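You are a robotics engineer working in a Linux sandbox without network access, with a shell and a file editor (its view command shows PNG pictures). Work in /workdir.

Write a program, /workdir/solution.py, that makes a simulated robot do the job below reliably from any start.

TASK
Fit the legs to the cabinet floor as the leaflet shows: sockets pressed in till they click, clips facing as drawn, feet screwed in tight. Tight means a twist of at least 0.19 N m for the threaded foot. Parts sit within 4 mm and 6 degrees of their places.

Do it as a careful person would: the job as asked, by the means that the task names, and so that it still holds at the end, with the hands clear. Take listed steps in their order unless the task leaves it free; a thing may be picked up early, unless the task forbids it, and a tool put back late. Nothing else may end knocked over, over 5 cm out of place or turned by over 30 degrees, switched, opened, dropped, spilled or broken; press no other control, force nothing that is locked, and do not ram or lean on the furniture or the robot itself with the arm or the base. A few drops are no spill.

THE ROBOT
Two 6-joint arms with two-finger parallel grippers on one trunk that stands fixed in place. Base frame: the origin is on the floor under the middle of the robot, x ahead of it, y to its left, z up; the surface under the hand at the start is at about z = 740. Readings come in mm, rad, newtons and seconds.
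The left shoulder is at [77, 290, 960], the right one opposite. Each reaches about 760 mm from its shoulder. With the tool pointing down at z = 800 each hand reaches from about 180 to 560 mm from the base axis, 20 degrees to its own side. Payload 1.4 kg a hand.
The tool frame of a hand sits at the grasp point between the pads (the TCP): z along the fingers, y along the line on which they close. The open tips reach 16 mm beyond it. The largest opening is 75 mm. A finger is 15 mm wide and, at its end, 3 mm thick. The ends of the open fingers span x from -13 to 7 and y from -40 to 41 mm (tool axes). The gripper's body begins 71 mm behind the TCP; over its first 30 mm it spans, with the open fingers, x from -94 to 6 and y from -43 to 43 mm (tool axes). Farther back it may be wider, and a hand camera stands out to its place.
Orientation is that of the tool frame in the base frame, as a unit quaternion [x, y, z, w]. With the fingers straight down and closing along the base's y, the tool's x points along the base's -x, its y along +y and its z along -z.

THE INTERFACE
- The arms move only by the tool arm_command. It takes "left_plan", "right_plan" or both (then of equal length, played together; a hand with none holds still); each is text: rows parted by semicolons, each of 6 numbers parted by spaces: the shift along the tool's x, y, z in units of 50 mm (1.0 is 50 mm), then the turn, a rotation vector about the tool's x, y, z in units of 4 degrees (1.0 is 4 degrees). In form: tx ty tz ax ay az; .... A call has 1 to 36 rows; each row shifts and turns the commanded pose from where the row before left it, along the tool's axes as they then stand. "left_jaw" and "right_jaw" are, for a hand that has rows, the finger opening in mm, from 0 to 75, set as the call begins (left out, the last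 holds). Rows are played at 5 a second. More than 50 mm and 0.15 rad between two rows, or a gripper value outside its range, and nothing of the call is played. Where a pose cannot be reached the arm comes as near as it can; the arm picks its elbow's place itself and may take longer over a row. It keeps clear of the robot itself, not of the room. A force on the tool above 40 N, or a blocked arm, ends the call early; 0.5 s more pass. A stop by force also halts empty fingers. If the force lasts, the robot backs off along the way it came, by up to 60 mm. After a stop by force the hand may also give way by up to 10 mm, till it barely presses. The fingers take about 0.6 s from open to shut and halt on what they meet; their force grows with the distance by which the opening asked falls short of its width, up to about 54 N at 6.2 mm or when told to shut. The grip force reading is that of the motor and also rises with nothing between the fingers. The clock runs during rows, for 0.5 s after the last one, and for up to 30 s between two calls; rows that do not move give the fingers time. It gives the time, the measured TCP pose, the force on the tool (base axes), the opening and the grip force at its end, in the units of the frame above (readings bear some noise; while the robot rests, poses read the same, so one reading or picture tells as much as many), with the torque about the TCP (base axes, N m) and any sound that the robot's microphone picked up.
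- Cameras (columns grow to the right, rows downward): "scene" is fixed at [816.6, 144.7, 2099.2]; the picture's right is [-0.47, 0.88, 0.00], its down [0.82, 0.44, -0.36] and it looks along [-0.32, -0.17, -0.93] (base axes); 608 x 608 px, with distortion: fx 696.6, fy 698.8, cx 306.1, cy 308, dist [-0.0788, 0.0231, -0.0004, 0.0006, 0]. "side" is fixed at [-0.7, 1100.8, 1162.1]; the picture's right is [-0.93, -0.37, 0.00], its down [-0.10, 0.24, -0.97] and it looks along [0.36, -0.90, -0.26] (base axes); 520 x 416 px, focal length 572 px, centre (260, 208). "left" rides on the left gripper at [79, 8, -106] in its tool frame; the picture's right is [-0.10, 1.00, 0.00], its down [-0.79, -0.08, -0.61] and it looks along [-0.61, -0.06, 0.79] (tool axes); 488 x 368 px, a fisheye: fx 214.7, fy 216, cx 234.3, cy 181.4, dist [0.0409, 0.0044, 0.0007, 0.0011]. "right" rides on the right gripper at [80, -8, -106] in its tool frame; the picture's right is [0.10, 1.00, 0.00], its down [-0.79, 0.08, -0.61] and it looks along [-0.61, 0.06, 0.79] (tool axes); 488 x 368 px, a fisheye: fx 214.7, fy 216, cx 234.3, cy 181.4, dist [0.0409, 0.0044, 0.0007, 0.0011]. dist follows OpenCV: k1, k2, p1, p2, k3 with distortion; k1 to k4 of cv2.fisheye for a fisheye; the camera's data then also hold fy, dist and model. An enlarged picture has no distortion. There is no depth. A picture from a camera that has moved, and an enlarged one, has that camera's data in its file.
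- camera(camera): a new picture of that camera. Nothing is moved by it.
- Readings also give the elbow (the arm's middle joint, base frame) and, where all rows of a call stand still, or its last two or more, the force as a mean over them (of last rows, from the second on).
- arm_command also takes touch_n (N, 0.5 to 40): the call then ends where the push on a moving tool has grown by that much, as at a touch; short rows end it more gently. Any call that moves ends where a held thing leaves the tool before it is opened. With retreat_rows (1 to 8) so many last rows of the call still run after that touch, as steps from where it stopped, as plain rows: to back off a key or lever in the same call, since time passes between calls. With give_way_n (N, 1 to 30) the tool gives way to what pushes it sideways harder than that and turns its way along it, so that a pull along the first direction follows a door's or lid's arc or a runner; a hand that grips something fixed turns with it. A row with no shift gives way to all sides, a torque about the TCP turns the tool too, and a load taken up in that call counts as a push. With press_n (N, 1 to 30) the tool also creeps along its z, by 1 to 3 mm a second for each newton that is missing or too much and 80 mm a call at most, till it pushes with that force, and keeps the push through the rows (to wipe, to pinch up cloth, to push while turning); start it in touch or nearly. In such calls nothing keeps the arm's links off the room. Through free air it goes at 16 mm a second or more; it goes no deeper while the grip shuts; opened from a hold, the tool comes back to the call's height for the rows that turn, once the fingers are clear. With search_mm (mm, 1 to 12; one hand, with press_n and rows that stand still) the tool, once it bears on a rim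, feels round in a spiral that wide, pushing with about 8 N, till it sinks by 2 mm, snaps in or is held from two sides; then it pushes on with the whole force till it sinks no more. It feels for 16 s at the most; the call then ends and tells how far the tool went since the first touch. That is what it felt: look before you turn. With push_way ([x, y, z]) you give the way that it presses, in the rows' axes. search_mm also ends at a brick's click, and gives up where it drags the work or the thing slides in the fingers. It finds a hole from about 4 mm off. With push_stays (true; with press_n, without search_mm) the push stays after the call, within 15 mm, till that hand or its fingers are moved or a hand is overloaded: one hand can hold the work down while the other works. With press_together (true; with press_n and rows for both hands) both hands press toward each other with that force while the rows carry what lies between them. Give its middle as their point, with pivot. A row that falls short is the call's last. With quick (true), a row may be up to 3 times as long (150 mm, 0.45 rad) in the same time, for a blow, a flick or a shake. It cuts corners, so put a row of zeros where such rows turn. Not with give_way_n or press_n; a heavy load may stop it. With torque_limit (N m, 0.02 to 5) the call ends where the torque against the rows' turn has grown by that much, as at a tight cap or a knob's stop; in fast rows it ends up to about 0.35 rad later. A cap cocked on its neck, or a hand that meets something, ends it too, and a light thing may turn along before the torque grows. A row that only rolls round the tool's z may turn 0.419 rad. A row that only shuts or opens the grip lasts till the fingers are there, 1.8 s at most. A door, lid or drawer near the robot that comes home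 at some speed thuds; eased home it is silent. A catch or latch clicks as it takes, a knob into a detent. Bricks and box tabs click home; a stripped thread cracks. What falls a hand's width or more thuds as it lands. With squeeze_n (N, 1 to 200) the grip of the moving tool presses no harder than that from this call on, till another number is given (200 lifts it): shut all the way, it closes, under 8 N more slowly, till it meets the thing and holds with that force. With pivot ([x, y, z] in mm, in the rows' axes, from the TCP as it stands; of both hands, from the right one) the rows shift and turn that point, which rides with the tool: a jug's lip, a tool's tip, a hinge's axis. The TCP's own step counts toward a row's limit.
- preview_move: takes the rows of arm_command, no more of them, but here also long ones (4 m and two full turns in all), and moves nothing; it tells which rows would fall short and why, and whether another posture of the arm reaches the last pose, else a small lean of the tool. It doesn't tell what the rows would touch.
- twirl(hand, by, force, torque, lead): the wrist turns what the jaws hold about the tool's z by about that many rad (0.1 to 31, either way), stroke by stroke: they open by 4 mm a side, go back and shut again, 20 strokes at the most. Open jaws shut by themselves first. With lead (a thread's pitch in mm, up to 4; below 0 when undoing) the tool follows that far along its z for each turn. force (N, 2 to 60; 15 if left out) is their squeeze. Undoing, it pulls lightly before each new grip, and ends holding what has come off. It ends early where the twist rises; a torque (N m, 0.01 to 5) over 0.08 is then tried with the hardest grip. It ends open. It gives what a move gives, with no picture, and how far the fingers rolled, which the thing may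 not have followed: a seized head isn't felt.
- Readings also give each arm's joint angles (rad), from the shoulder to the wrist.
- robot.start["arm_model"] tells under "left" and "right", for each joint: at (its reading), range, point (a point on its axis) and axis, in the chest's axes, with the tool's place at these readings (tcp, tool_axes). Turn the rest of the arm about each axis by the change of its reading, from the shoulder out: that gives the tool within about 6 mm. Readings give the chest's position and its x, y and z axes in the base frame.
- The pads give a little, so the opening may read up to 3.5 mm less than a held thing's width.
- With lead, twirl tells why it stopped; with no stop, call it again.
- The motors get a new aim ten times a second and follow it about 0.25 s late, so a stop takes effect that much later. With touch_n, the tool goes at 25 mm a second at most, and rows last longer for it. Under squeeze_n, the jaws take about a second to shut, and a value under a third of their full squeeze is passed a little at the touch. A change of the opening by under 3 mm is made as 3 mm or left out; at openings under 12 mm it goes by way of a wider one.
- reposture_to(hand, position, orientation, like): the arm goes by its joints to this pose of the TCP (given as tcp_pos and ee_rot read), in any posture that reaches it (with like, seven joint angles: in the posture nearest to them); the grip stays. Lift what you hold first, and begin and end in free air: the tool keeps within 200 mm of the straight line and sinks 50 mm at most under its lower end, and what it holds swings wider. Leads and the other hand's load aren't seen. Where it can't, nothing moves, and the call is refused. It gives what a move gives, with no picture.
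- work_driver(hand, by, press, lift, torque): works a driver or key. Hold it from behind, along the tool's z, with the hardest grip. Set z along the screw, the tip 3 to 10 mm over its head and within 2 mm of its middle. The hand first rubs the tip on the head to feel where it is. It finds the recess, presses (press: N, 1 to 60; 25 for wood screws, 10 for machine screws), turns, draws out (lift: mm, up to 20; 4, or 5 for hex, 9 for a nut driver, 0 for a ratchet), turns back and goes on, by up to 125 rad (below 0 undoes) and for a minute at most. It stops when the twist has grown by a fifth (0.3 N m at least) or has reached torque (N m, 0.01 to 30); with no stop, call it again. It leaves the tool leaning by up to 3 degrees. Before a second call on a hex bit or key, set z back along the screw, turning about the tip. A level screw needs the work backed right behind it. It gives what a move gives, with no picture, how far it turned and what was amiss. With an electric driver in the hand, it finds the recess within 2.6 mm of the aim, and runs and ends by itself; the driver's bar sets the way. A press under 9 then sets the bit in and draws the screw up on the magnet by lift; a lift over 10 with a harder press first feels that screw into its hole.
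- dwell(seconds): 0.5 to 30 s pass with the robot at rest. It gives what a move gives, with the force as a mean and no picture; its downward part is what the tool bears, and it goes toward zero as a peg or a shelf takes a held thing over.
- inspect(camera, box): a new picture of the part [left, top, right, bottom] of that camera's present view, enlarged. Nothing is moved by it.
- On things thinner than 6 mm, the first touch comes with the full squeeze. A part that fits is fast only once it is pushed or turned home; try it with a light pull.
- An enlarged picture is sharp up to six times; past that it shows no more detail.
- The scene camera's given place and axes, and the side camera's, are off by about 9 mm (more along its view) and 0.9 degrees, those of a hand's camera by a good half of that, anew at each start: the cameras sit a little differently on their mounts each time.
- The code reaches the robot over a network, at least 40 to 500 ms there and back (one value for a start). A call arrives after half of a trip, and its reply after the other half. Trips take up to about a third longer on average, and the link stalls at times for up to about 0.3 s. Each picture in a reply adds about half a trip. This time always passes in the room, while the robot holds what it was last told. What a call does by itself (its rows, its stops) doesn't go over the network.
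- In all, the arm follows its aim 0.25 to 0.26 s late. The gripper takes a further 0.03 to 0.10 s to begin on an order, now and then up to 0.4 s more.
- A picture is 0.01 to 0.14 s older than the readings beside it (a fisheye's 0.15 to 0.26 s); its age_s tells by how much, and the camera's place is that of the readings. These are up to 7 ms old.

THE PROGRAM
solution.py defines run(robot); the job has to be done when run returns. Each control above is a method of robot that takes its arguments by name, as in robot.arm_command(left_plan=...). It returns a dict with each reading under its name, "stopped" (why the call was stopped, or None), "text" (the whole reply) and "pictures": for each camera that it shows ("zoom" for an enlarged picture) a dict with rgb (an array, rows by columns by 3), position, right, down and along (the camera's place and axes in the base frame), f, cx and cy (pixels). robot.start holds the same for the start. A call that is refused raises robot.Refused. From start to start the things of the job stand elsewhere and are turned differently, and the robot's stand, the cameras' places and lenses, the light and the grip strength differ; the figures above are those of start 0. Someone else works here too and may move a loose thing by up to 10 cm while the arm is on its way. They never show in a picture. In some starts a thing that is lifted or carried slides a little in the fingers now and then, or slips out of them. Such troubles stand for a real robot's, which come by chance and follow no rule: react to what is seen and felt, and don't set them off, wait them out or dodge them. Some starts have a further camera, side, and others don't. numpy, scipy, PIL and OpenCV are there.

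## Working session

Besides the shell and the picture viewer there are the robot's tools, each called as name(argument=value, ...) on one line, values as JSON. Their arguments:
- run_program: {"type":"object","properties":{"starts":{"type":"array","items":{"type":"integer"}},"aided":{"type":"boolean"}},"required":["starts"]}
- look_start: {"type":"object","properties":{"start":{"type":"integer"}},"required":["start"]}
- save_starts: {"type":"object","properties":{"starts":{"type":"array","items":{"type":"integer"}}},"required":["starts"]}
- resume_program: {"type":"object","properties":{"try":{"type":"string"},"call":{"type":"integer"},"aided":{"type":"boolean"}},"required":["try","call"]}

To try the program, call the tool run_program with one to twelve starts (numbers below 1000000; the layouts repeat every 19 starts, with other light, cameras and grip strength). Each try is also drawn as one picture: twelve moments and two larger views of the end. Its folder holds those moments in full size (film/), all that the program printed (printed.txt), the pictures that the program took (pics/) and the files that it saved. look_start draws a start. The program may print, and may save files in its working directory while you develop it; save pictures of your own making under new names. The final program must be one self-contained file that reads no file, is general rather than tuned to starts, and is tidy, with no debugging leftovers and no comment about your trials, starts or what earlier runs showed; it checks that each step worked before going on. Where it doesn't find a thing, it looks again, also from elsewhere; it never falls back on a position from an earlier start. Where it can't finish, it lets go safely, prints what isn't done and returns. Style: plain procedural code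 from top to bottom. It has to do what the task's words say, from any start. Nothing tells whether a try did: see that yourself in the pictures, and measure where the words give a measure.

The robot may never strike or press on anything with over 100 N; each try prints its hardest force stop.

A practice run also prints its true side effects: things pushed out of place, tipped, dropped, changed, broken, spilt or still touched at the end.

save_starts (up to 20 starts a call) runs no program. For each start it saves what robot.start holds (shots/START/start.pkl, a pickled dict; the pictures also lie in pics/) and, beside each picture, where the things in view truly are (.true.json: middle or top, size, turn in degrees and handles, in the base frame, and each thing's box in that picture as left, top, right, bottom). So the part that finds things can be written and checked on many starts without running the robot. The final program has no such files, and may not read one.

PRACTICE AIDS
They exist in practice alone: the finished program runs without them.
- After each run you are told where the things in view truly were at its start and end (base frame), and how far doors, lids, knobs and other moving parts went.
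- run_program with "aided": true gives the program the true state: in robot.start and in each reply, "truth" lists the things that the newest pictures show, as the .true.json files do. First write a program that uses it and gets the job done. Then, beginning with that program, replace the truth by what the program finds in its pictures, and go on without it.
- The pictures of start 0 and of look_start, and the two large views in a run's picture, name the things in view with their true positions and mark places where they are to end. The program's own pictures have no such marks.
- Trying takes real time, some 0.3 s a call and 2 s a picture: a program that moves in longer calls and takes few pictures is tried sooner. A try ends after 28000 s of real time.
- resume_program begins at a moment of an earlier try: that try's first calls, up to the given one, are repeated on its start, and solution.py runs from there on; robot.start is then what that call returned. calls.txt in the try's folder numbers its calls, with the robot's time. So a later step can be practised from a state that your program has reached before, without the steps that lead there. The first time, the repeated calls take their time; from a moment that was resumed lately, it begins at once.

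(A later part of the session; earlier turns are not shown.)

```bash
cd /workdir; cat src/a_kin.py src/b_cam.py src/b_dev.py src/c_fit.py src/d_shapes.py
```

```text
import cv2
import numpy as np
from scipy.spatial import ConvexHull
from scipy.spatial.transform import Rotation as Rot

UP = np.array([0.0, 0.0, 1.0])

def frame(R=np.eye(3), p=(0, 0, 0)):
    T = np.zeros(np.broadcast_shapes(np.shape(R)[:-2], np.shape(p)[:-1]) + (4, 4))
    T[..., :3, :3] = R
    T[..., :3, 3] = p
    T[..., 3, 3] = 1
    return T

def turn(v):
    v = np.array(v, float)
    return Rot.from_rotvec(v.reshape(-1, 3)).as_matrix().reshape(v.shape + (3,))

def turn_of(R):
    return Rot.from_matrix(np.reshape(R, (-1, 3, 3))).as_rotvec().reshape(np.shape(R)[:-1])

def unit(v):
    return v / (np.linalg.norm(v, axis=-1, keepdims=True) + 1e-12)

def moved(T, P):
    P = np.asarray(P, float)
    return P @ np.swapaxes(T[..., :3, :3], -1, -2) + (T[..., None, :3, 3] if P.ndim > 1 else T[..., :3, 3])

def nudge(x):
    return frame(turn(x[..., 3:]), x[..., :3])

def gap(A, B):
    """The nudge, in A's axes, that takes frame A to frame B."""
    D = np.linalg.inv(A) @ B
    return np.concatenate([D[..., :3, 3], turn_of(D[..., :3, :3])], -1)

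def raised(T, by):
    return frame(p=np.multiply.outer(by, UP)) @ T

def drawn_back(T, by):
    return T @ frame(p=np.multiply.outer(by, -UP))

def read_chain(start, hand):
    model = start["arm_model"][hand]
    used = [i for i, a in enumerate(model["axis"]) if np.linalg.norm(a) > 0.5]
    origin = np.round(np.array(start["chest position"], float))
    axis, point = unit(np.array(model["axis"], float)[used]), np.array(model["point"])[used] + origin
    twist = np.zeros((6, 4, 4))
    twist[:, :3, :3] = np.cross(np.eye(3), axis[:, None])
    twist[:, :3, 3] = np.cross(point, axis)
    axes = Rot.from_matrix(np.array(model["tool_axes"], float).T).as_matrix()
    chain = {"used": used, "at": np.array(model["at"])[used], "range": np.array(model["range"])[used],
             "point": point, "axis": axis, "twist": twist, "tool": frame(axes, np.array(model["tcp"]) + origin)}
    return dict(chain, upright=skeleton(chain, np.zeros(6)))

def skeleton(chain, q):
    """The tool's pose, and the axis of each joint with a point on it."""
    d = (q - chain["at"])[..., None, None]
    links = np.eye(4) + np.sin(d) * chain["twist"] + (1 - np.cos(d)) * (chain["twist"] @ chain["twist"])
    for i in range(1, 6):
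        links[..., i, :, :] = links[..., i - 1, :, :] @ links[..., i, :, :]
    axes = (links[..., :3, :3] @ chain["axis"][..., None])[..., 0]
    points = (links[..., :3, :3] @ chain["point"][..., None])[..., 0] + links[..., :3, 3]
    return links[..., 5, :, :] @ chain["tool"], axes, points

def forward(chain, q):
    """The tool's pose and its Jacobian in the base's axes."""
    T, axes, points = skeleton(chain, q)
    return T, np.swapaxes(np.concatenate([np.cross(axes, T[..., None, :3, 3] - points), axes], -1), -1, -2)

def solve_joints(chain, goal):
    """Closed-form joint angles of an arm with a turning base, three parallel hinges and two wrist joints."""
    T, axes, points = chain["upright"]
    base, shoulder, elbow, hinge = points[:4]
    wrist = np.array([points[5, 0], base[1], points[5, 2]])
    x, y, z = np.moveaxis(moved(goal @ np.linalg.inv(T), wrist) - base, -1, 0)
    heading = np.arctan2(y, x)
    M = turn(np.multiply.outer(-heading, UP)) @ goal[..., :3, :3] @ T[:3, :3].T
    s = np.sign(axes[4, 0])
    slant = np.arctan2(s * M[..., 0, 1], s * M[..., 2, 1]) % (2 * np.pi)
    last, fore, upper = wrist[2] - hinge[2], (hinge - elbow)[[0, 2]], elbow[2] - shoulder[2]
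    out = np.hypot(x, y) + base[0] - shoulder[0] - last * np.sin(slant)
    up = z + base[2] - shoulder[2] - last * np.cos(slant)
    length = np.hypot(*fore)
    bend = np.arccos(np.clip((out ** 2 + up ** 2 - upper ** 2 - length ** 2) / (2 * upper * length), -1, 1))
    q2 = np.arctan2(out, up) - np.arctan2(length * np.sin(bend), upper + length * np.cos(bend))
    q3 = bend - np.arctan2(*fore)
    return np.stack([heading * np.sign(axes[0, 2]), q2, q3, slant - q2 - q3, np.arccos(np.clip(M[..., 1, 1], -1, 1)),
                     np.arctan2(s * M[..., 1, 0], -s * M[..., 1, 2])], -1)

def inverse(chain, goal):
    """Joint angles for one pose or many, with the small skews of the true axes worked in."""
    q = solve_joints(chain, goal)
    better = solve_joints(chain, goal @ np.linalg.inv(skeleton(chain, q)[0]) @ goal)
    return np.where(np.abs(better - q).max(-1, keepdims=True) < 0.05, better, q)

def leeway(chain, q):
    """How far the tightest joint is from its stop, or the arm from full stretch or fold; below 0 is out of reach."""
    stops = np.minimum(q - chain["range"][:, 0], chain["range"][:, 1] - q).min(-1)
    return np.minimum.reduce([stops, (q[..., 2] - 0.45) / 2, 3.3 + q[..., 1] - q[..., 2]])

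def view_of(picture):
    R = np.array([picture["right"], picture["down"], picture["along"]], float).T
    f = float(picture["f"])
    return {"rgb": np.asarray(picture["rgb"]), "T": frame(Rot.from_matrix(R).as_matrix(), picture["position"]),
            "f": np.array([f, picture.get("fy") or f], float), "c": np.array([picture["cx"], picture["cy"]], float) - 0.5,
            "model": picture.get("model"), "dist": picture.get("dist")}

def to_pixels(view, P):
    """Points in the camera's own axes -> pixels."""
    x, y, z = P[..., 0], P[..., 1], P[..., 2]
    if view["model"] == "fisheye":
        k = view["dist"]
        r = np.hypot(x, y) + 1e-9
        t = np.arctan2(r, z)
        t2 = t * t
        s = t * (1 + t2 * (k[0] + t2 * (k[1] + t2 * (k[2] + t2 * k[3])))) / r
        x, y = x * s, y * s
    else:
        z = np.maximum(z, 1.0)
        x, y = x / z, y / z
        if view["dist"] is not None:
            k1, k2, p1, p2, k3 = view["dist"]
            r2 = np.minimum(x * x + y * y, 2.0)
            s = 1 + r2 * (k1 + r2 * (k2 + r2 * k3))
            x, y = x * s + 2 * p1 * x * y + p2 * (r2 + 2 * x * x), y * s + p1 * (r2 + 2 * y * y) + 2 * p2 * x * y
    return np.stack([x, y], -1) * view["f"] + view["c"]

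def project(view, P):
    return to_pixels(view, (np.asarray(P, float) - view["T"][:3, 3]) @ view["T"][:3, :3])

def rays(view, uv):
    """Pixels -> unit directions in the base frame."""
    xy = (np.asarray(uv, float) - view["c"]) / view["f"]
    if view["model"] == "fisheye":
        k = view["dist"]
        r = np.linalg.norm(xy, axis=-1, keepdims=True) + 1e-9
        t = r.copy()
        for _ in range(12):
            t2 = t * t
            t = r / (1 + t2 * (k[0] + t2 * (k[1] + t2 * (k[2] + t2 * k[3]))))
        d = np.concatenate([xy / r * np.sin(t), np.cos(t)], -1)
    else:
        d = np.concatenate([xy, np.ones_like(xy[..., :1])], -1)
        for _ in range(8 if view["dist"] is not None else 0):
            d[..., :2] += (uv - to_pixels(view, d)) / view["f"]
        d /= np.linalg.norm(d, axis=-1, keepdims=True)
    return d @ view["T"][:3, :3].T

def on_level(view, uv, z):
    d, o = rays(view, uv), view["T"][:3, 3]
    return o + d * ((z - o[2]) / np.minimum(d[..., 2:], -1e-3))

def sample(image, uv):
    uv = np.asarray(uv, np.float32)
    return cv2.remap(image, uv[..., 0], uv[..., 1], cv2.INTER_LINEAR, borderMode=cv2.BORDER_REPLICATE)
import pickle, time, os  #DEV
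np.set_printoptions(suppress=True, precision=2, linewidth=200)  #DEV
KEPT, DEV = [], {"robot": None, "log": None, "centre": None}  #DEV
def keep(view):  #DEV
    view["n"] = getattr(DEV["robot"], "n", 0)  #DEV
    KEPT.append(view)  #DEV
def log(*a):  #DEV
    r = DEV["robot"]  #DEV
    print(*(["#%d t%.0f c%.0f" % (r.n, r.clock, time.process_time())] if r else []), *a, file=DEV["log"], flush=True)  #DEV
def show(x): return "(%.1f %.1f %.1f | %.1f %.1f %.1f)" % (*x[:3], *np.degrees(x[3:]))  #DEV
def notes(r): return [l for l in r["text"].split("\n") if not l.startswith(("left_", "right_", "clock", "chest")) and "joints allow" not in l and not l.startswith(("stops so", "stopped in"))]  #DEV
def rep(arm, tag=""):  #DEV
    r, h = arm["reply"], arm["hand"]  #DEV
    log(tag, h[0], true_pose(arm)[:3, 3].round(1), "F", r.get(h + "_mean force", r[h + "_wrist_force"]), "Q", r[h + "_torque"], "w", r[h + "_gripper_width"], (r["stopped"] or "")[28:110], notes(r) or "")  #DEV
def versus(part, tag="", fresh=False):  #DEV
    r = DEV["robot"]  #DEV
    if not r or not r.truth: return  #DEV
    if fresh: r.camera(camera="scene")  #DEV
    kind, T = part["kind"], part["T"]  #DEV
    mid = moved(T, [13 * (kind == "clip"), 0, HEIGHT[kind] / 2])  #DEV
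    ts = [t for t in r.truth if kind in t["name"]]  #DEV
    if not ts: return log("   truth", tag, kind, "not seen")  #DEV
    t = min(ts, key=lambda t: np.linalg.norm(np.array(t["centre"]) - DEV["centre"] - mid))  #DEV
    yaw = np.degrees(np.arctan2(T[1, 0], T[0, 0])) + 90  #DEV
    log("   truth", tag, kind, np.array(t["centre"]) - DEV["centre"], "est-truth", (mid - t["centre"] + DEV["centre"]).round(1), "tilt %s/%.1f" % (t["tilt"], np.degrees(np.arccos(min(1, T[2, 2])))), "yaw %s" % t["yaw"] + ("/%.1f" % ((yaw + 180) % 360 - 180) if kind == "clip" else ""), t["foot_top_z"])  #DEV
def leg_state(hole, tag=""):  #DEV
    r = DEV["robot"]  #DEV
    if not r or not r.truth: return  #DEV
    r.camera(camera="scene")  #DEV
    near = [t for t in r.truth if np.hypot(*(np.array(t["centre"]) - DEV["centre"])[:2] - hole) < 30]  #DEV
    axis = next((np.array(t["centre"][:2]) for t in near if "socket" in t["name"]), DEV["centre"][:2] + hole)  #DEV
    log("   LEG", tag, " ".join("%s(%d %d z%d t%d y%d)" % (t["name"].split()[-1][0], *(t["centre"][:2] - axis), t["foot_top_z"][0], t["tilt"], t["yaw"]) for t in sorted(near, key=lambda t: t["centre"][2]) if "socket" not in t["name"]))  #DEV

BLUE, GREY, ORANGE, DARK = range(4)

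def layers(view):
    """Images in which the floor, the board, a clip and a black part stand above what lies round them."""
    if "layers" not in view:
        v = np.log(cv2.GaussianBlur(view["rgb"].astype(np.float32), (0, 0), 0.6) + 60)
        view["layers"] = np.dstack([v[..., 2], v[..., 1], v[..., 0] - 0.7 * v[..., 1] - 0.3 * v[..., 2], 1.2 * v[..., 2] - 2.2 * v[..., 0]])
    return view["layers"]

def in_sight(view, uv, margin=3):
    h, w = view["rgb"].shape[:2]
    ok = (uv[..., 0] > margin) & (uv[..., 0] < w - 1 - margin) & (uv[..., 1] > margin) & (uv[..., 1] < h - 1 - margin)
    if view["model"] == "fisheye":
        ok &= np.linalg.norm((uv - view["c"]) / view["f"], axis=-1) < 1.13
    if "hidden" in view:
        ij = np.clip(np.round(uv), 0, [w - 1, h - 1]).astype(int)
        ok &= view["hidden"][ij[..., 1], ij[..., 0]] == 0
    return ok

def hull_order(V, eye):
    """Indices of a convex piece's corners that form its outline as seen from eye."""
    d = V - eye
    z = unit(unit(d).mean(0))
    x = unit(np.cross(z, np.eye(3)[np.abs(z).argmin()]))
    flat = np.stack([d @ x, d @ np.cross(z, x)], 1) / np.maximum(d @ z, 1e-3)[:, None]
    return cv2.convexHull((1000 * flat).astype(np.float32), returnPoints=False)[:, 0]

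def sight_planes(V, eye):
    """Outline corners of a convex piece, and the outward normals of the planes from eye through its outline."""
    ring = V[hull_order(V, eye)]
    n = unit(np.cross(ring - eye, np.roll(ring, -1, 0) - eye))
    return ring, n * -np.sign(n @ (V.mean(0) - eye))[:, None]

def outline(pieces, eye, layer, step=1.5):
    """Edge points of the silhouette of several convex pieces: places, outward ways, layers."""
    cones = [sight_planes(V, eye) for V in pieces]
    points, ways = [], []
    for i, (ring, n) in enumerate(cones):
        side = np.roll(ring, -1, 0) - ring
        seen = np.linalg.norm(np.cross(side, unit(ring - eye)), axis=1) + 1e-9
        ends = np.cumsum(seen)
        at = np.arange(step / 2, ends[-1], step)
        k = np.searchsorted(ends, at)
        P = ring[k] + side[k] * (1 - (ends[k] - at) / seen[k])[:, None]
        free = np.ones(len(P), bool)
        for j, (_, m) in enumerate(cones):
            if j != i:
                free &= ((P + 0.6 * n[k] - eye) @ m.T).max(1) > 0
        points.append(P[free])
        ways.append(n[k][free])
    P = np.vstack(points)
    return P, np.vstack(ways), np.full(len(P), layer)

def paint(view, pieces, T=np.eye(4), grow=0):
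    """Mask of the pixels that convex pieces cover."""
    mask = np.zeros(view["rgb"].shape[:2], np.uint8)
    for V in pieces:
        V = moved(T, V)
        if view["model"] != "fisheye" and ((V - view["T"][:3, 3]) @ view["T"][:3, 2]).max() < 5:
            continue
        ring = V[hull_order(V, view["T"][:3, 3])]
        t = np.arange(12 if len(ring) < 12 else 3)[None, :, None] / (12 if len(ring) < 12 else 3)
        P = ring[:, None] + t * (np.roll(ring, -1, 0) - ring)[:, None]
        uv = np.clip(project(view, P.reshape(-1, 3)), -8000, 8000)
        cv2.fillPoly(mask, [np.round(8 * uv).astype(np.int32)], 1, shift=3)
    return cv2.dilate(mask, cv2.getStructuringElement(cv2.MORPH_ELLIPSE, (2 * grow + 1,) * 2)) if grow else mask

def edge_pixels(view, P, way):
    """Pixels of edge points, the edges' normals in the picture, and pixels along these per mm of the points."""
    uv = project(view, P)
    G = np.stack([project(view, P + e) - uv for e in 0.01 * np.eye(3)], 2) / 0.01
    t = np.einsum("nij,nj->ni", G, np.cross(way, P - view["T"][:3, 3]))
    n = unit(np.stack([t[:, 1], -t[:, 0]], 1))
    n *= np.sign(np.einsum("ni,nij,nj->n", n, G, way))[:, None]
    return uv, n, np.einsum("ni,nij->nj", n, G)

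def find_drops(image, layer, uv, n, reach, least):
    """Along each normal, the offset and height of the best step down within reach."""
    steps = np.arange(-reach - 1.5, reach + 1.51, 0.5)
    t = np.stack([n[:, 1], -n[:, 0]], 1)
    at = uv[:, None] + steps[None, :, None] * n[:, None]
    rows = np.arange(len(uv))
    line = sum(sample(image, at + k * t[:, None])[rows, :, layer] for k in (-1, 0, 1)) / 3
    drop = line[:, :-4] - line[:, 4:]
    a, b, c = drop[:, :-2], drop[:, 1:-1], drop[:, 2:]
    merit = np.where((b >= a) & (b > c) & (b > least), np.abs(b) ** 0.7, 0) / (1 + (steps[3:-3] / reach) ** 2)
    i = merit.argmax(1)
    sign = np.where(layer == DARK, -1, 1)[:, None]
    near = sign * np.exp(2 * sign * line[rows[:, None], i[:, None] + np.arange(7)])
    slope = np.maximum(near[:, :-1] - near[:, 1:], 0) ** 2 + 1e-12
    offset = steps[i + 3] + slope @ np.linspace(-1.25, 1.25, 6) / slope.sum(1)
    return offset, np.where(merit[rows, i] > 0, b[rows, i], 0)

def fit_edges(views, edges_of, place, doubt, reaches, x=None, blur=0.0):
    """Fits the pose place(x) of a shape to the pictures, with x drawn toward 0 by its doubt.

    edges_of(eye) gives the shape's edges in its own frame; reaches are the search widths in pixels of each round;
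    blur is how many pixels the whole outline may seem swollen or shrunk.
    Gives x, the number of edge points matched, the number in sight, and the information matrix of x.
    """
    doubt = np.asarray(doubt, float)
    x = np.append(np.zeros(len(doubt)) if x is None else x, 0.0)
    prior = np.diag(np.append(1 / doubt ** 2, 1))
    for reach in reaches:
        T = place(x[:-1])
        slopes = [(place(x[:-1] + e) - T) / e.sum() for e in np.diag(1e-3 * doubt)]
        found = []
        for view in views:
            P, way, layer = edges_of(moved(np.linalg.inv(T), view["T"][:3, 3]))
            uv, n, G = edge_pixels(view, moved(T, P), way @ T[:3, :3].T)
            ok = in_sight(view, uv)
            if ok.any():
                uv = uv + blur * x[-1] * n
                offset, height = find_drops(layers(view), layer[ok], uv[ok], n[ok], reach, 0.06)
                J = np.stack([np.sum(G[ok] * moved(S, P[ok]), 1) for S in slopes], 1)
                found.append(np.column_stack([offset, height, J, np.full(len(J), blur)]))
                view["fit"] = (uv[ok], n[ok], offset, height)  #DEV
        if not found:
            return x[:-1], 0, 0, prior[:-1, :-1]
        found = np.vstack(found)
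        offset, height, J = found[:, 0], found[:, 1], found[:, 2:]
        scale = max(0.45 * reach, 0.9)
        d = np.zeros(len(x))
        for s in (2 * scale, 1.4 * scale, scale, scale):
            w = np.minimum(height / 0.2, 1) * np.maximum(0, 1 - ((offset - J @ d) / s) ** 2) ** 2 / scale ** 2
            H = J.T @ (J * w[:, None]) + prior
            d = np.linalg.solve(H, J.T @ (w * offset) - prior @ x)
        x = x + d
    DEV["swell"] = blur * x[-1]  #DEV
    return x[:-1], int(np.sum((height > 0) & (np.abs(offset - J @ d) < scale))), len(offset), H[:-1, :-1]

TABLE_Z, BOARD_Z, FLOOR_Z = 740.0, 752.0, 770.0
FLOOR_X, FLOOR_Y, GREEN = 132.0, 210.0, 18.0
BOARD = (-175.0, 144.5, -440.0, 440.0)
HOLE_X, HOLE_Y, HOLE_R = 85.0, 160.0, 17.5
HOLES = [(HOLE_X, HOLE_Y), (HOLE_X, -HOLE_Y), (-HOLE_X, HOLE_Y), (-HOLE_X, -HOLE_Y)]

def drum(r, z0, z1, n=32, top=None):
    t = np.arange(n) * 2 * np.pi / n
    return np.array([(s * np.cos(a), s * np.sin(a), z) for z, s in ((z0, r), (z1, top or r)) for a in t])

def block(x0, x1, y0, y1, z0, z1):
    return np.array([(x, y, z) for x in (x0, x1) for y in (y0, y1) for z in (z0, z1)], float)

def bevelled(x0, x1, y0, y1, z0, z1):
    return np.vstack([block(x0 + a, x1 - a, y0 + b, y1 - b, z0 + c, z1 - c) for a, b, c in 0.8 - 0.8 * np.eye(3)])

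def ring_piece(a0, a1):
    return np.array([(r * np.cos(a), r * np.sin(a), z) for a in np.radians([a0, a1]) for r in (16.7, 20.9) for z in (0.1, 13.9)])

# A part's frame lies at the middle of its underside, with z along its axis; a clip's plate faces its x.
SHAPES = {"socket": [drum(17, 0, 11), drum(28, 11, 14.5), drum(21.2, 14.5, 41, top=20.3)],
          "tube": [drum(16, 0, 105)],
          "foot": [np.vstack([drum(9, 0, 0)[:32], drum(11, 2, 33)]), drum(27.7, 33, 44)],
          "clip": [ring_piece(a, a + 17.5) for a in np.arange(14) * 17.5 - 122.5]
                  + [bevelled(17.5, 33.5, -6.9, 6.9, 0, 14), bevelled(31.4, 36, -21.7, 21.7, 0, 14)]}
BAND_Z, BORE_R = 92.0, 12.1
HEIGHT = {kind: max(V[:, 2].max() for V in pieces) for kind, pieces in SHAPES.items()}
MIDDLE = {kind: np.array([8.0 * (kind == "clip"), 0, HEIGHT[kind] / 2]) for kind in SHAPES}
# The turns in degrees, about the part's x or y, in which it can rest on a level top.
RESTS = {"socket": [(0, 0), (0, 45), (0, 106), (0, 180)], "tube": [(0, 0), (0, 90)], "foot": [(0, 0), (0, 62), (0, 180)],
         "clip": [(0, 0), (0, 90), (90, 0), (0, -90)]}
FINGER = [(14, -5.7, 6.5, 2.4), (-16, -29, 10, 5.5), (-54, -50, 12, 25)]
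SHELF = block(-80, 160, -430, 430, 750, 850)
# What stands round the floor: the leaflet, the rag, the cloth, the back wall and the board's holders.
FIXTURES = ([np.array([(x, y, z) for y in (-135, 305) for x, z in ((168, 740), (375, 1005), (440, 740))], float),
             block(165, 350, -430, -165, 740, 805), block(-200, 200, -760, -465, 740, 760), block(470, 500, -900, 460, 740, 1150)]
            + [drum(r, BOARD_Z, BOARD_Z + h, 12) + [x, side * y, 0] for side in (-1, 1)
               for x, y, r, h in ((43, 262, 22, 10), (109, 262, 22, 10), (37, 345, 18, 22), (120, 345, 18, 22))])

# All places are kept in the floor's frame. The floor lies loose, so the bench and the scene camera have poses in it.
WORLD = {"bench": np.eye(4), "scene": None}

def ground(x, y):
    """The height of the top that lies at x, y."""
    u, v = (a * x + b * y + c for a, b, _, c in np.linalg.inv(WORLD["bench"])[:2])
    on_board = (u > BOARD[0]) & (u < BOARD[1]) & (v > BOARD[2]) & (v < BOARD[3])
    return np.where((np.abs(x) < FLOOR_X) & (np.abs(y) < FLOOR_Y), FLOOR_Z, np.where(on_board, BOARD_Z, TABLE_Z))

def resting(kind, rest, heading=0.0, x=0.0, y=0.0, z=None):
    """The pose of a part that rests in this way with its middle over x, y."""
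    R = turn(heading * UP) @ turn(np.radians([*rest, 0]))
    low = (np.vstack(SHAPES[kind]) @ R[2]).min()
    return frame(R, np.r_[[x, y] - R[:2] @ MIDDLE[kind], (ground(x, y) if z is None else z) - low])

def middle(part):
    return moved(part["T"], MIDDLE[part["kind"]])

def open_holes(parts):
    return [hole for hole in HOLES if not any(p.get("hole") == hole for p in parts)]

def hulls(parts):
    return [moved(p["T"], np.vstack(SHAPES[p["kind"]])) for p in parts]

def faces(V):
    """The planes that bound a convex piece, as rows of an outward normal and an offset."""
    return np.unique(np.round(ConvexHull(V).equations, 5), axis=0)

FACES = {kind: [faces(V) for V in pieces] for kind, pieces in SHAPES.items()}

def outside_by(kind, P):
    """About how far points in a part's frame lie outside it; below 0 is inside."""
    return np.min([(P @ F[:, :3].T + F[:, 3]).max(-1) for F in FACES[kind]], 0)

def finger_pieces(opening):
    """Both fingers in the tool frame, from sections of (z, back x, front x, thickness)."""
    rings = [[(x, opening / 2 + y, z) for x in (back, front) for y in (0, thick)] for z, back, front, thick in FINGER]
    return [np.array(a + b) * [1, side, 1] for side in (-1, 1) for a, b in zip(rings, rings[1:])]

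def jaw_pieces(opening):
    return finger_pieces(opening) + [block(-70, 12, side * opening / 2, side * (opening / 2 + 26), -68, -54) for side in (-1, 1)]

PALM = [block(-70, 11, -43, 43, -68, -58), block(-94, 6, -43, 43, -101, -68), drum(32, -200, -90, 12) - [44, 0, 0]]
CAMERA = [block(74, 100, -22, 22, -130, -102), block(0, 85, -12, 12, -122, -110)]

def bench_edges(eye, holes):
    """Edges of the floor and its board that eye can see, in the floor's frame: places, outward ways, layers."""
    parts = []
    def line(a, b, z, way, layer, step, T=np.eye(4)):
        n = int(np.hypot(b[0] - a[0], b[1] - a[1]) / step)
        P = np.linspace([*a, z], [*b, z], n + 2)[1:-1]
        parts.append(np.column_stack([moved(T, P), np.tile([*T[:3, :2] @ way, layer], (n, 1))]))
    white = FLOOR_Y - GREEN
    for s in (-1, 1):
        line((s * FLOOR_X, -FLOOR_Y), (s * FLOOR_X, white), FLOOR_Z, (s, 0), BLUE, 5)
    line((-FLOOR_X, -FLOOR_Y), (FLOOR_X, -FLOOR_Y), FLOOR_Z, (0, -1), BLUE, 4)
    line((-FLOOR_X, white), (FLOOR_X, white), FLOOR_Z, (0, 1), BLUE, 4)
    x0, x1, y0, y1 = BOARD
    for a, b, way in (((x0, y0), (x0, y1), (-1, 0)), ((x1, y0), (x1, y1), (1, 0)),
                      ((x0, y0), (x1, y0), (0, -1)), ((x0, y1), (x1, y1), (0, 1))):
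        line(a, b, BOARD_Z, way, GREY, 6, WORLD["bench"])
    for x, y in holes:
        way = drum(1, 0, 0, 24)[:24]
        parts.append(np.column_stack([HOLE_R * way + [x, y, FLOOR_Z], -way, np.full(24, BLUE)]))
    E = np.vstack(parts)
    through = E[:, :2] + (eye[:2] - E[:, :2]) * (FLOOR_Z + 2 - BOARD_Z) / (eye[2] - BOARD_Z)
    E = E[(E[:, 2] > BOARD_Z) | np.any(np.abs(through) > [FLOOR_X + 2, FLOOR_Y + 2], 1)]
    return E[:, :3], E[:, 3:6], E[:, 6].astype(int)
```

```bash
cd /workdir; cat src/e_locate.py src/f_arm.py src/g_move.py src/h_look.py src/k_travel.py
```

```text
def find_floor(view):
    """The floor's rough pose in the frame in which the view is placed, from the white panel and its green edge."""
    step = 4.0
    x, y = np.meshgrid(np.arange(-300, 900, step), np.arange(-650, 650, step), indexing="ij")
    rgb = np.log(sample(view["rgb"], project(view, np.dstack([x, y, np.full(x.shape, FLOOR_Z)]))).astype(np.float32) + 40)
    white, green = rgb[..., 2], np.clip(rgb[..., 1] - rgb[..., 0], -0.1, 0.3)
    u, v = np.meshgrid(*[step * np.arange(-70, 71)] * 2, indexing="ij")
    best = (-np.inf,)
    for yaw in np.radians(np.arange(-30, 31, 1.5)):
        a, b = np.abs(u * np.cos(yaw) + v * np.sin(yaw)), v * np.cos(yaw) - u * np.sin(yaw)
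        out = np.maximum(a - FLOOR_X, np.maximum(b - FLOOR_Y + GREEN, -b - FLOOR_Y))
        inside, outside = (out < 0) & (out > -16), (out > 0) & (out < 16)
        stripe = (a < FLOOR_X) & (b > FLOOR_Y - GREEN) & (b < FLOOR_Y)
        merit = (cv2.filter2D(white, -1, inside / inside.sum() - outside / outside.sum())
                 + cv2.filter2D(green, -1, stripe / stripe.sum() - inside / inside.sum()))
        i = merit.argmax()
        best = max(best, (merit.flat[i], yaw, x.flat[i], y.flat[i]))
    return frame(turn(best[1] * UP), [best[2], best[3], 0])

def locate(view, holes, doubt, sweep=0.0, about=np.eye(4)):
    """Corrects a camera's pose by the floor's and the board's edges in its picture.

    The doubt is that of a nudge of the frame `about` that rides with the camera; sweep is a turn to search over.
    Gives the edge points matched, those in sight and the nudge's information matrix.
    """
    pivot = view["T"] @ about
    edges = bench_edges(view["T"][:3, 3], holes)
    place = lambda x: pivot @ np.linalg.inv(pivot @ nudge(x))
    starts = [np.zeros(6)]
    if sweep:
        P, way, layer = (e[::2] for e in edges)
        uv, n, _ = edge_pixels(view, P, way)
        step = 4 / view["f"][0]
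        across = np.arange(-sweep, sweep + 1e-6, step)
        turns = np.array([(a, b, c) for a in across for b in across for c in np.linspace(-0.6, 0.6, 5) * sweep])
        uv = to_pixels(view, moved(np.linalg.inv(view["T"]), P) @ turn(turns))
        drop = (sample(layers(view), uv - 4 * n) - sample(layers(view), uv + 4 * n))[:, np.arange(len(P)), layer]
        merit = np.sum(np.clip(drop, -0.3, 0.3) * in_sight(view, uv), 1)
        for _ in range(5):
            best = turns[merit.argmax()]
            starts.append(gap(pivot, view["T"] @ frame(turn(best)) @ about))
            merit[np.linalg.norm(turns - best, axis=1) < 2.5 * step] = -1e9
    ways = [(14, 10, 8, 6, 4, 3, 2, 2)] if sweep else [(9, 6, 4, 3, 2, 2), (4, 3, 2, 2)]
    x, matched, seen, H = max((fit_edges([view], lambda eye: edges, place, doubt, reaches, x) for x in starts for reaches in ways),
                              key=lambda fit: fit[1])
    fit_edges([view], lambda eye: edges, place, doubt, (2,), x)  #DEV
    view["T"] = pivot @ nudge(x) @ np.linalg.inv(about)
    return matched, seen, H - np.diag(1 / np.asarray(doubt) ** 2)

ROW = np.r_[[50.0] * 3, [np.radians(4)] * 3]
STIFFNESS = np.array([80.0, 80.0, 80.0, 10.0, 10.0, 10.0])
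# How far friction keeps each joint behind its aim, going up and going down, and how much more for each N m that it bears.
LAG = np.array([[7.5, 6.5, 14, 10, 10, 10], [5.5, 6.5, 17, 16, 10, 9]]) / 1000
LOADED_LAG = np.array([0, 0.0018, 0, 0, 0, 0])
# What may part the true hand from its readings: the stand's place, each joint's zero, sag and play, the camera's seat.
DOUBTS = np.r_[25, 25, 4, 0.002, 0.002, 0.015, [0.04] * 6, 0, 0.002, 0.002, 0.006, 0.006, 0, [0.003] * 6, 1, 1, 1.5, [0.007] * 3]

def make_arm(robot, hand, stand):
    chain = read_chain(robot.start, hand)
    mount = np.linalg.inv(chain["tool"]) @ view_of(robot.start["pictures"][hand])["T"]
    return {"robot": robot, "hand": hand, "side": 1 if hand == "left" else -1, "chain": chain, "stand": stand,
            "given mount": mount, "mount": mount, "errors": np.zeros(len(DOUBTS)), "sights": [], "rest": np.eye(4),
            "q": chain["at"].copy(), "goal": None, "aim": None, "way": np.zeros(6), "lag": LAG.copy(),
            "jaw": 75.0, "width": 75.0, "held": None, "grip": np.eye(4), "clicked": False}

def order(arm, control, **settings):
    """Calls one of the robot's controls and keeps this arm's readings."""
    reply = getattr(arm["robot"], control)(**settings)
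    hand, chain = arm["hand"], arm["chain"]
    q = np.array(reply[hand + "_joint angles"])[chain["used"]]
    T, J = forward(chain, q)
    miss = np.r_[reply[hand + "_tcp_pos"] - T[:3, 3], turn_of(Rot.from_quat(reply[hand + "_ee_rot"]).as_matrix() @ T[:3, :3].T)]
    weight = np.r_[[20.0] * 3, [1500.0] * 3]
    arm["q"] = q + np.linalg.lstsq(np.vstack([J * weight[:, None], 2000 * np.eye(6)]), np.r_[miss * weight, np.zeros(6)], rcond=None)[0]
    arm["width"] = reply[hand + "_gripper_width"]
    arm["clicked"] |= "snap" in reply["text"]
    arm["reply"] = reply  #DEV
    return reply

def weight_torques(chain, q):
    """About each joint, the torque of the arm's own weight, roughly, in N m."""
    T, axes, points = skeleton(chain, q)
    lumps = np.concatenate([points[..., 2:, :], moved(T, [[-35, 0, -90]])], -2)
    borne = np.array([1.2, 0.7, 0.3, 0.3, 0.7]) * (np.arange(2, 7) > np.arange(6)[:, None])
    lever = borne @ lumps - borne.sum(1)[:, None] * points
    return 9.8e-3 * np.sum(np.cross(UP, lever) * axes, -1)

def bend(arm, q, way):
    e = arm["errors"]
    return e[6:12] + e[12:18] * weight_torques(arm["chain"], q) + e[18:24] * way

def true_pose(arm, q=None, way=None):
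    """Where the tool truly is in the floor's frame, by default at the last readings."""
    q, way = (arm["q"], arm["way"]) if q is None else (q, 0 if way is None else way)
    e = arm["errors"]
    T = skeleton(arm["chain"], q + bend(arm, q, way))[0]
    return arm["stand"] @ nudge(e[:6]) @ T @ nudge(e[24:]) @ arm["rest"]

def joints_for(arm, T, way=0):
    """The joint readings at which the tool truly has the pose T."""
    e = arm["errors"]
    bent = inverse(arm["chain"], np.linalg.inv(arm["stand"] @ nudge(e[:6])) @ T @ np.linalg.inv(nudge(e[24:]) @ arm["rest"]))
    return bent - bend(arm, bent - e[6:12], way)

def learn_errors(arm):
    """Fits the arm's errors to all the poses that its camera has given."""
    q, way, seen, weight = (np.array(v) for v in zip(*arm["sights"]))
    torques = weight_torques(arm["chain"], q)
    arm["rest"] = np.eye(4)
    for _ in range(3):
        e = arm["errors"]
        T, J = forward(arm["chain"], q + bend(arm, q, way))
        shifts = np.broadcast_to(np.eye(3), (len(q), 3, 3))
        stand = np.block([[shifts, np.cross(T[:, None, :3, 3], shifts)], [0 * shifts, shifts]])
        stand[:, :3, 3:] = np.swapaxes(np.cross(shifts, T[:, None, :3, 3]), 1, 2)
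        A = np.concatenate([stand, J, J * torques[:, None], J * way[:, None]], 2)
        back = np.swapaxes(T[:, :3, :3], 1, 2)
        A = np.concatenate([np.concatenate([back @ A[:, :3], back @ A[:, 3:]], 1), np.broadcast_to(np.eye(6), J.shape)], 2)
        A = weight @ A * DOUBTS
        miss = (weight @ gap(true_pose(arm, q, way), seen)[..., None])[..., 0]
        z = e / np.maximum(DOUBTS, 1e-9)
        d = np.zeros(len(z))
        trust = np.ones(len(q))
        for _ in range(3):
            W = A * trust[:, None, None]
            d = np.linalg.solve(np.einsum("nij,nik->jk", W, A) + np.eye(len(z)), np.einsum("nij,ni->j", W, miss) - z)
            trust = 1 / (1 + np.sum((miss - A @ d) ** 2, 1) / 12)
        arm["errors"] = e + d * DOUBTS
    miss = gap(true_pose(arm, q[-1], way[-1]), seen[-1])
    W = weight[-1].T @ weight[-1] * trust[-1] ** 0.5
    arm["rest"] = nudge(np.linalg.solve(W + np.diag(1 / np.r_[[0.9] * 3, [0.003] * 3] ** 2), W @ miss))

def as_plan(rows):
    return "; ".join(" ".join("%.6f" % v for v in row / ROW) for row in rows)

def anchor(arm):
    """Makes the commanded pose known again, where the arm stands, after a call that has left it somewhere else."""
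    if arm["aim"] is None:
        chain = arm["chain"]
        q = np.clip(arm["q"], chain["range"][:, 0] + 0.01, chain["range"][:, 1] - 0.01)
        T = skeleton(chain, q)[0]
        like = np.zeros(7)
        like[chain["used"]] = q
        order(arm, "reposture_to", hand=arm["hand"], position=T[:3, 3].tolist(),
              orientation=Rot.from_matrix(T[:3, :3]).as_quat().tolist(), like=like.tolist())
        arm["aim"] = arm["goal"] = q

def spaced(arm, Q, step):
    """Joint angles on straight ways through Q, with the tool going about `step` mm at most between two."""
    out = []
    for a, b in zip(Q, Q[1:]):
        T = skeleton(arm["chain"], np.linspace(a, b, 9))[0]
        d = gap(T[:-1], T[1:])
        length = 8 * max(np.linalg.norm(d[:, :3], axis=1).max(), 310 * np.linalg.norm(d[:, 3:], axis=1).max())
        out.extend(np.linspace(a, b, int(length / step) + 2)[1:])
    return np.array(out)

def play(arm, Q, step=36, wait=0, jaw=None, push=(0, 0, 0), twist=(0, 0, 0), **settings):
    """Moves through the joint angles Q, leading each joint by its friction and by its share of a push and a twist."""
    anchor(arm)
    chain, hand = arm["chain"], arm["hand"]
    path = spaced(arm, [arm["goal"], *Q], step)
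    aims, way = [], arm["way"]
    for a, b, torques in zip([arm["goal"], *path], path, weight_torques(chain, path)):
        way = np.where(np.abs(b - a) > 0.0008, np.sign(b - a), way)
        aims.append(b + way * (np.where(way > 0, *arm["lag"]) + LOADED_LAG * np.abs(torques)))
    load = np.r_[np.asarray(push) @ arm["stand"][:3, :3] / 1000, np.asarray(twist) @ arm["stand"][:3, :3]]
    aims = np.array(aims) + load @ forward(chain, path)[1] / STIFFNESS
    aims = np.clip(aims, chain["range"][:, 0] + 0.004, chain["range"][:, 1] - 0.004)
    aims = np.vstack([arm["aim"], spaced(arm, [arm["aim"], *aims], 44), np.repeat(aims[-1:], wait, 0)])
    poses = skeleton(chain, aims)[0]
    rows = gap(poses[:-1], poses[1:])
    if jaw is not None:
        arm["jaw"] = settings[hand + "_jaw"] = float(jaw)
    for first in range(0, len(rows), 36):
        reply = order(arm, "arm_command", **{hand + "_plan": as_plan(rows[first:first + 36])}, **settings)
        if reply["stopped"] or "out of reach" in reply["text"]:
            arm["aim"] = None
            log("STOP", reply["stopped"], notes(reply))  #DEV
            return reply
    arm["goal"], arm["aim"], arm["way"] = path[-1], aims[-1], way
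    return reply

def stay(arm, rows=1, jaw=None, **settings):
    """Holds the commanded pose, while the fingers or a push do their work."""
    if jaw is not None:
        arm["jaw"] = settings[arm["hand"] + "_jaw"] = float(jaw)
    return order(arm, "arm_command", **{arm["hand"] + "_plan": as_plan(np.zeros((rows, 6)))}, **settings)

def line(arm, B):
    """Joint angles that take the tool straight to the pose B from where it is meant to be."""
    anchor(arm)
    A = true_pose(arm, arm["goal"], arm["way"])
    onward = joints_for(arm, B, arm["way"]) - arm["goal"]
    d = gap(A, B)
    t = np.linspace(0, 1, int(max(np.linalg.norm(d[:3]) / 15, np.linalg.norm(d[3:]) / 0.08)) + 2)[1:, None]
    return joints_for(arm, A @ nudge(t * d), np.where(np.abs(onward) > 0.004, np.sign(onward), arm["way"]))

def settle(arm, T, then=-UP, point=(0, 0, 0), within=1.0, tries=4):
    """Brings the tool to T with every joint coming the way that it goes on in; gives how far `point` is off sideways."""
    q = joints_for(arm, T)
    onward = joints_for(arm, frame(p=10 * then) @ T) - q
    way = np.where(np.abs(onward) > 0.001, np.sign(onward), np.where(arm["way"] < 0, -1, 1))
    q = joints_for(arm, T, way)
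    back = q - way * np.maximum(np.abs(onward), 0.012)
    for _ in range(tries):
        play(arm, [back, back, *np.linspace(back, q, 4)[1:]], wait=4)
        short = (q - arm["q"]) * way
        if np.abs(short).max() > 0.016:
            arm["aim"] = None
        else:
            arm["lag"][(way < 0).astype(int), np.arange(6)] += 0.5 * np.clip(short, -0.008, 0.008)
            arm["lag"] = np.clip(arm["lag"], LAG - 0.006, LAG + 0.009)
        off = moved(true_pose(arm), point) - moved(T, point)
        off = np.linalg.norm(off - then * (off @ then))
        log("  settle %.1f" % off, (short * 1e3).round())  #DEV
        if off < within:
            break
    return off

def take(arm, box=None):
    """A picture of the hand's camera, or an enlarged part of it, placed in the floor's frame by the arm's errors."""
    robot, hand = arm["robot"], arm["hand"]
    if box is None:
        view = view_of(robot.camera(camera=hand)["pictures"][hand])
    else:
        view = view_of(robot.inspect(camera=hand, box=[int(v) for v in box])["pictures"]["zoom"])
    arm["q"] = inverse(arm["chain"], view["T"] @ np.linalg.inv(arm["given mount"]))
    view["T"] = true_pose(arm) @ arm["mount"]
    keep(view)  #DEV
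    return view

def look(arm, parts):
    """Takes a picture, finds the hand's true pose from it and learns the arm's errors. Gives the picture."""
    view = take(arm)
    first = len(arm["sights"]) < 1
    if arm["held"]:
        arm["held"]["T"] = true_pose(arm) @ arm["grip"]
    hand = paint(view, jaw_pieces(arm["width"]) + PALM, true_pose(arm), 4)
    shelf = lambda grow: paint(view, [SHELF], arm["stand"] @ nudge(arm["errors"][:6]), grow)
    view["hidden"] = hand | shelf(8) | paint(view, hulls(parts), grow=4)
    holes, about = open_holes(parts), np.linalg.inv(arm["mount"])
    if len(arm["sights"]) < 3:
        matched, seen, H = locate(view, holes, np.r_[[25 if first else 10] * 3, [0.07] * 3], 0.2 if first else 0.08, about)
    else:
        matched, seen, H = locate(view, holes, np.r_[[4] * 3, [0.015] * 3], 0, about)
    before = true_pose(arm)  #DEV
    if matched > max(40, 0.45 * seen):
        spread = np.linalg.inv(H + np.diag(np.r_[[1e-4] * 3, [10] * 3])) + np.diag(np.r_[[0.6] * 3, [0.002] * 3] ** 2)
        arm["sights"].append((arm["q"], arm["way"], view["T"] @ about, np.linalg.cholesky(np.linalg.inv(spread)).T))
        learn_errors(arm)
    log("  look %d/%d" % (matched, seen), show(gap(before, view["T"] @ about)), show(gap(before, true_pose(arm))))  #DEV
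    view["T"] = true_pose(arm) @ arm["mount"]
    view["hidden"] = hand | shelf(5)
    if arm["held"]:
        arm["held"]["T"] = true_pose(arm) @ arm["grip"]
    return view

def close_up(arm, view, points):
    """An enlarged picture of the part of a view that shows these points."""
    uv = project(view, points)
    at, half = (uv.min(0) + uv.max(0)) / 2, max(np.ptp(uv, axis=0).max() / 2 + 8, 41)
    size = np.array(view["rgb"].shape[1::-1])
    half = min(half, size.min() / 2 - 1)
    at = np.clip(at, half, size - half)
    zoom = take(arm, [*(at - half), *(at + half)])
    zoom["hidden"] = paint(zoom, jaw_pieces(arm["width"]) + PALM, true_pose(arm), int(zoom["f"][0] / 100))
    return zoom

def seat_camera(arm):
    """Finds where the camera truly sits on the hand, from the fingertips against the white floor."""
    view = take(arm, (154, 101, 314, 261))
    view["T"] = arm["given mount"]
    def tips(eye):
        P, way, layer = outline(finger_pieces(arm["width"]), eye, DARK, 0.4)
        return P[P[:, 2] > -8], way[P[:, 2] > -8], layer[P[:, 2] > -8]
    fits = [fit_edges([view], tips, nudge, np.r_[5, 5, 5, [0.002] * 3], (25, 16, 10, 6, 3, 2), [x, y, 0, 0, 0, 0])
            for x in (-5, 0, 5) for y in (-5, 0, 5)]
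    x, matched, seen, _ = max(fits, key=lambda fit: fit[1])
    log("  seat", show(x), matched, seen)  #DEV
    if matched < 0.6 * seen or not seen:
        return False
    mount = np.linalg.inv(nudge(x)) @ arm["given mount"]
    arm["sights"] = [(q, way, T @ arm["mount"] @ np.linalg.inv(mount), weight) for q, way, T, weight in arm["sights"]]
    arm["mount"] = mount
    if arm["sights"]:
        learn_errors(arm)
    return True

PARKED = np.array([-1.38, 0.25, 1.4, 1.4, 1.57, 0.0])

def check(ok, trouble):
    if not ok:
        raise RuntimeError(trouble)

def go(arm, Q, **settings):
    """Plays a move, and checks that it ran to its end and that what the hand held is still in it."""
    reply = play(arm, Q, **settings)
    if arm["held"] and arm["width"] < arm["held width"] - 5:
        arm["held"]["held"], arm["held"] = False, None
        check(False, "a part slipped out of the fingers")
    check(arm["aim"] is not None, "a move was stopped")
    return reply

def straight(arm, T, **settings):
    """Goes straight to the pose T. Gives how far the tool stays above it."""
    Q = line(arm, T)
    check(leeway(arm["chain"], Q).min() > -0.02, "a pose is out of reach")
    go(arm, Q, **settings)
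    return true_pose(arm)[2, 3] - T[2, 3]

def travel(arm, parts, q, wait=2, jaw=None):
    path = find_path(arm, q, carried(arm, jaw), obstacles(arm, parts))
    check(path is not None, "there is no clear way for the arm")
    go(arm, path, wait=wait, jaw=jaw)

def within_reach(arm, T):
    """Joint angles for the pose T, or for that pose tipped outward or drawn in as little as it takes."""
    inward = unit((moved(arm["stand"], arm["chain"]["point"][0]) - T[:3, 3]) * [1, 1, 0])
    tries = sorted((tip + back / 120, tip, back) for tip in np.arange(0, 0.9, 0.07) for back in (0, 30, 60, 100, 150))
    Q = joints_for(arm, np.array([frame(turn(tip * np.cross(UP, inward)) @ T[:3, :3], T[:3, 3] + back * inward) for _, tip, back in tries]))
    return Q[np.minimum(leeway(arm["chain"], Q), 0.1).argmax()]

def park(arms, parts, busy=None):
    for arm in arms:
        if arm is not busy and np.abs(arm["q"] - PARKED).max() > 0.2:
            travel(arm, parts, PARKED, 2)
            arm["aim"] = None

def relieve(arm):
    """Takes the push off the tool."""
    anchor(arm)
    go(arm, [arm["goal"]], wait=1)

def let_go(arm, rise):
    """Opens the fingers where they stand and draws the hand straight up."""
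    relieve(arm)
    if arm["held"]:
        arm["held"].update(T=true_pose(arm) @ arm["grip"], held=False)
    arm["held"] = None
    stay(arm, 3, opening_for(arm["width"]))
    straight(arm, raised(true_pose(arm), rise), step=20, wait=2)
```

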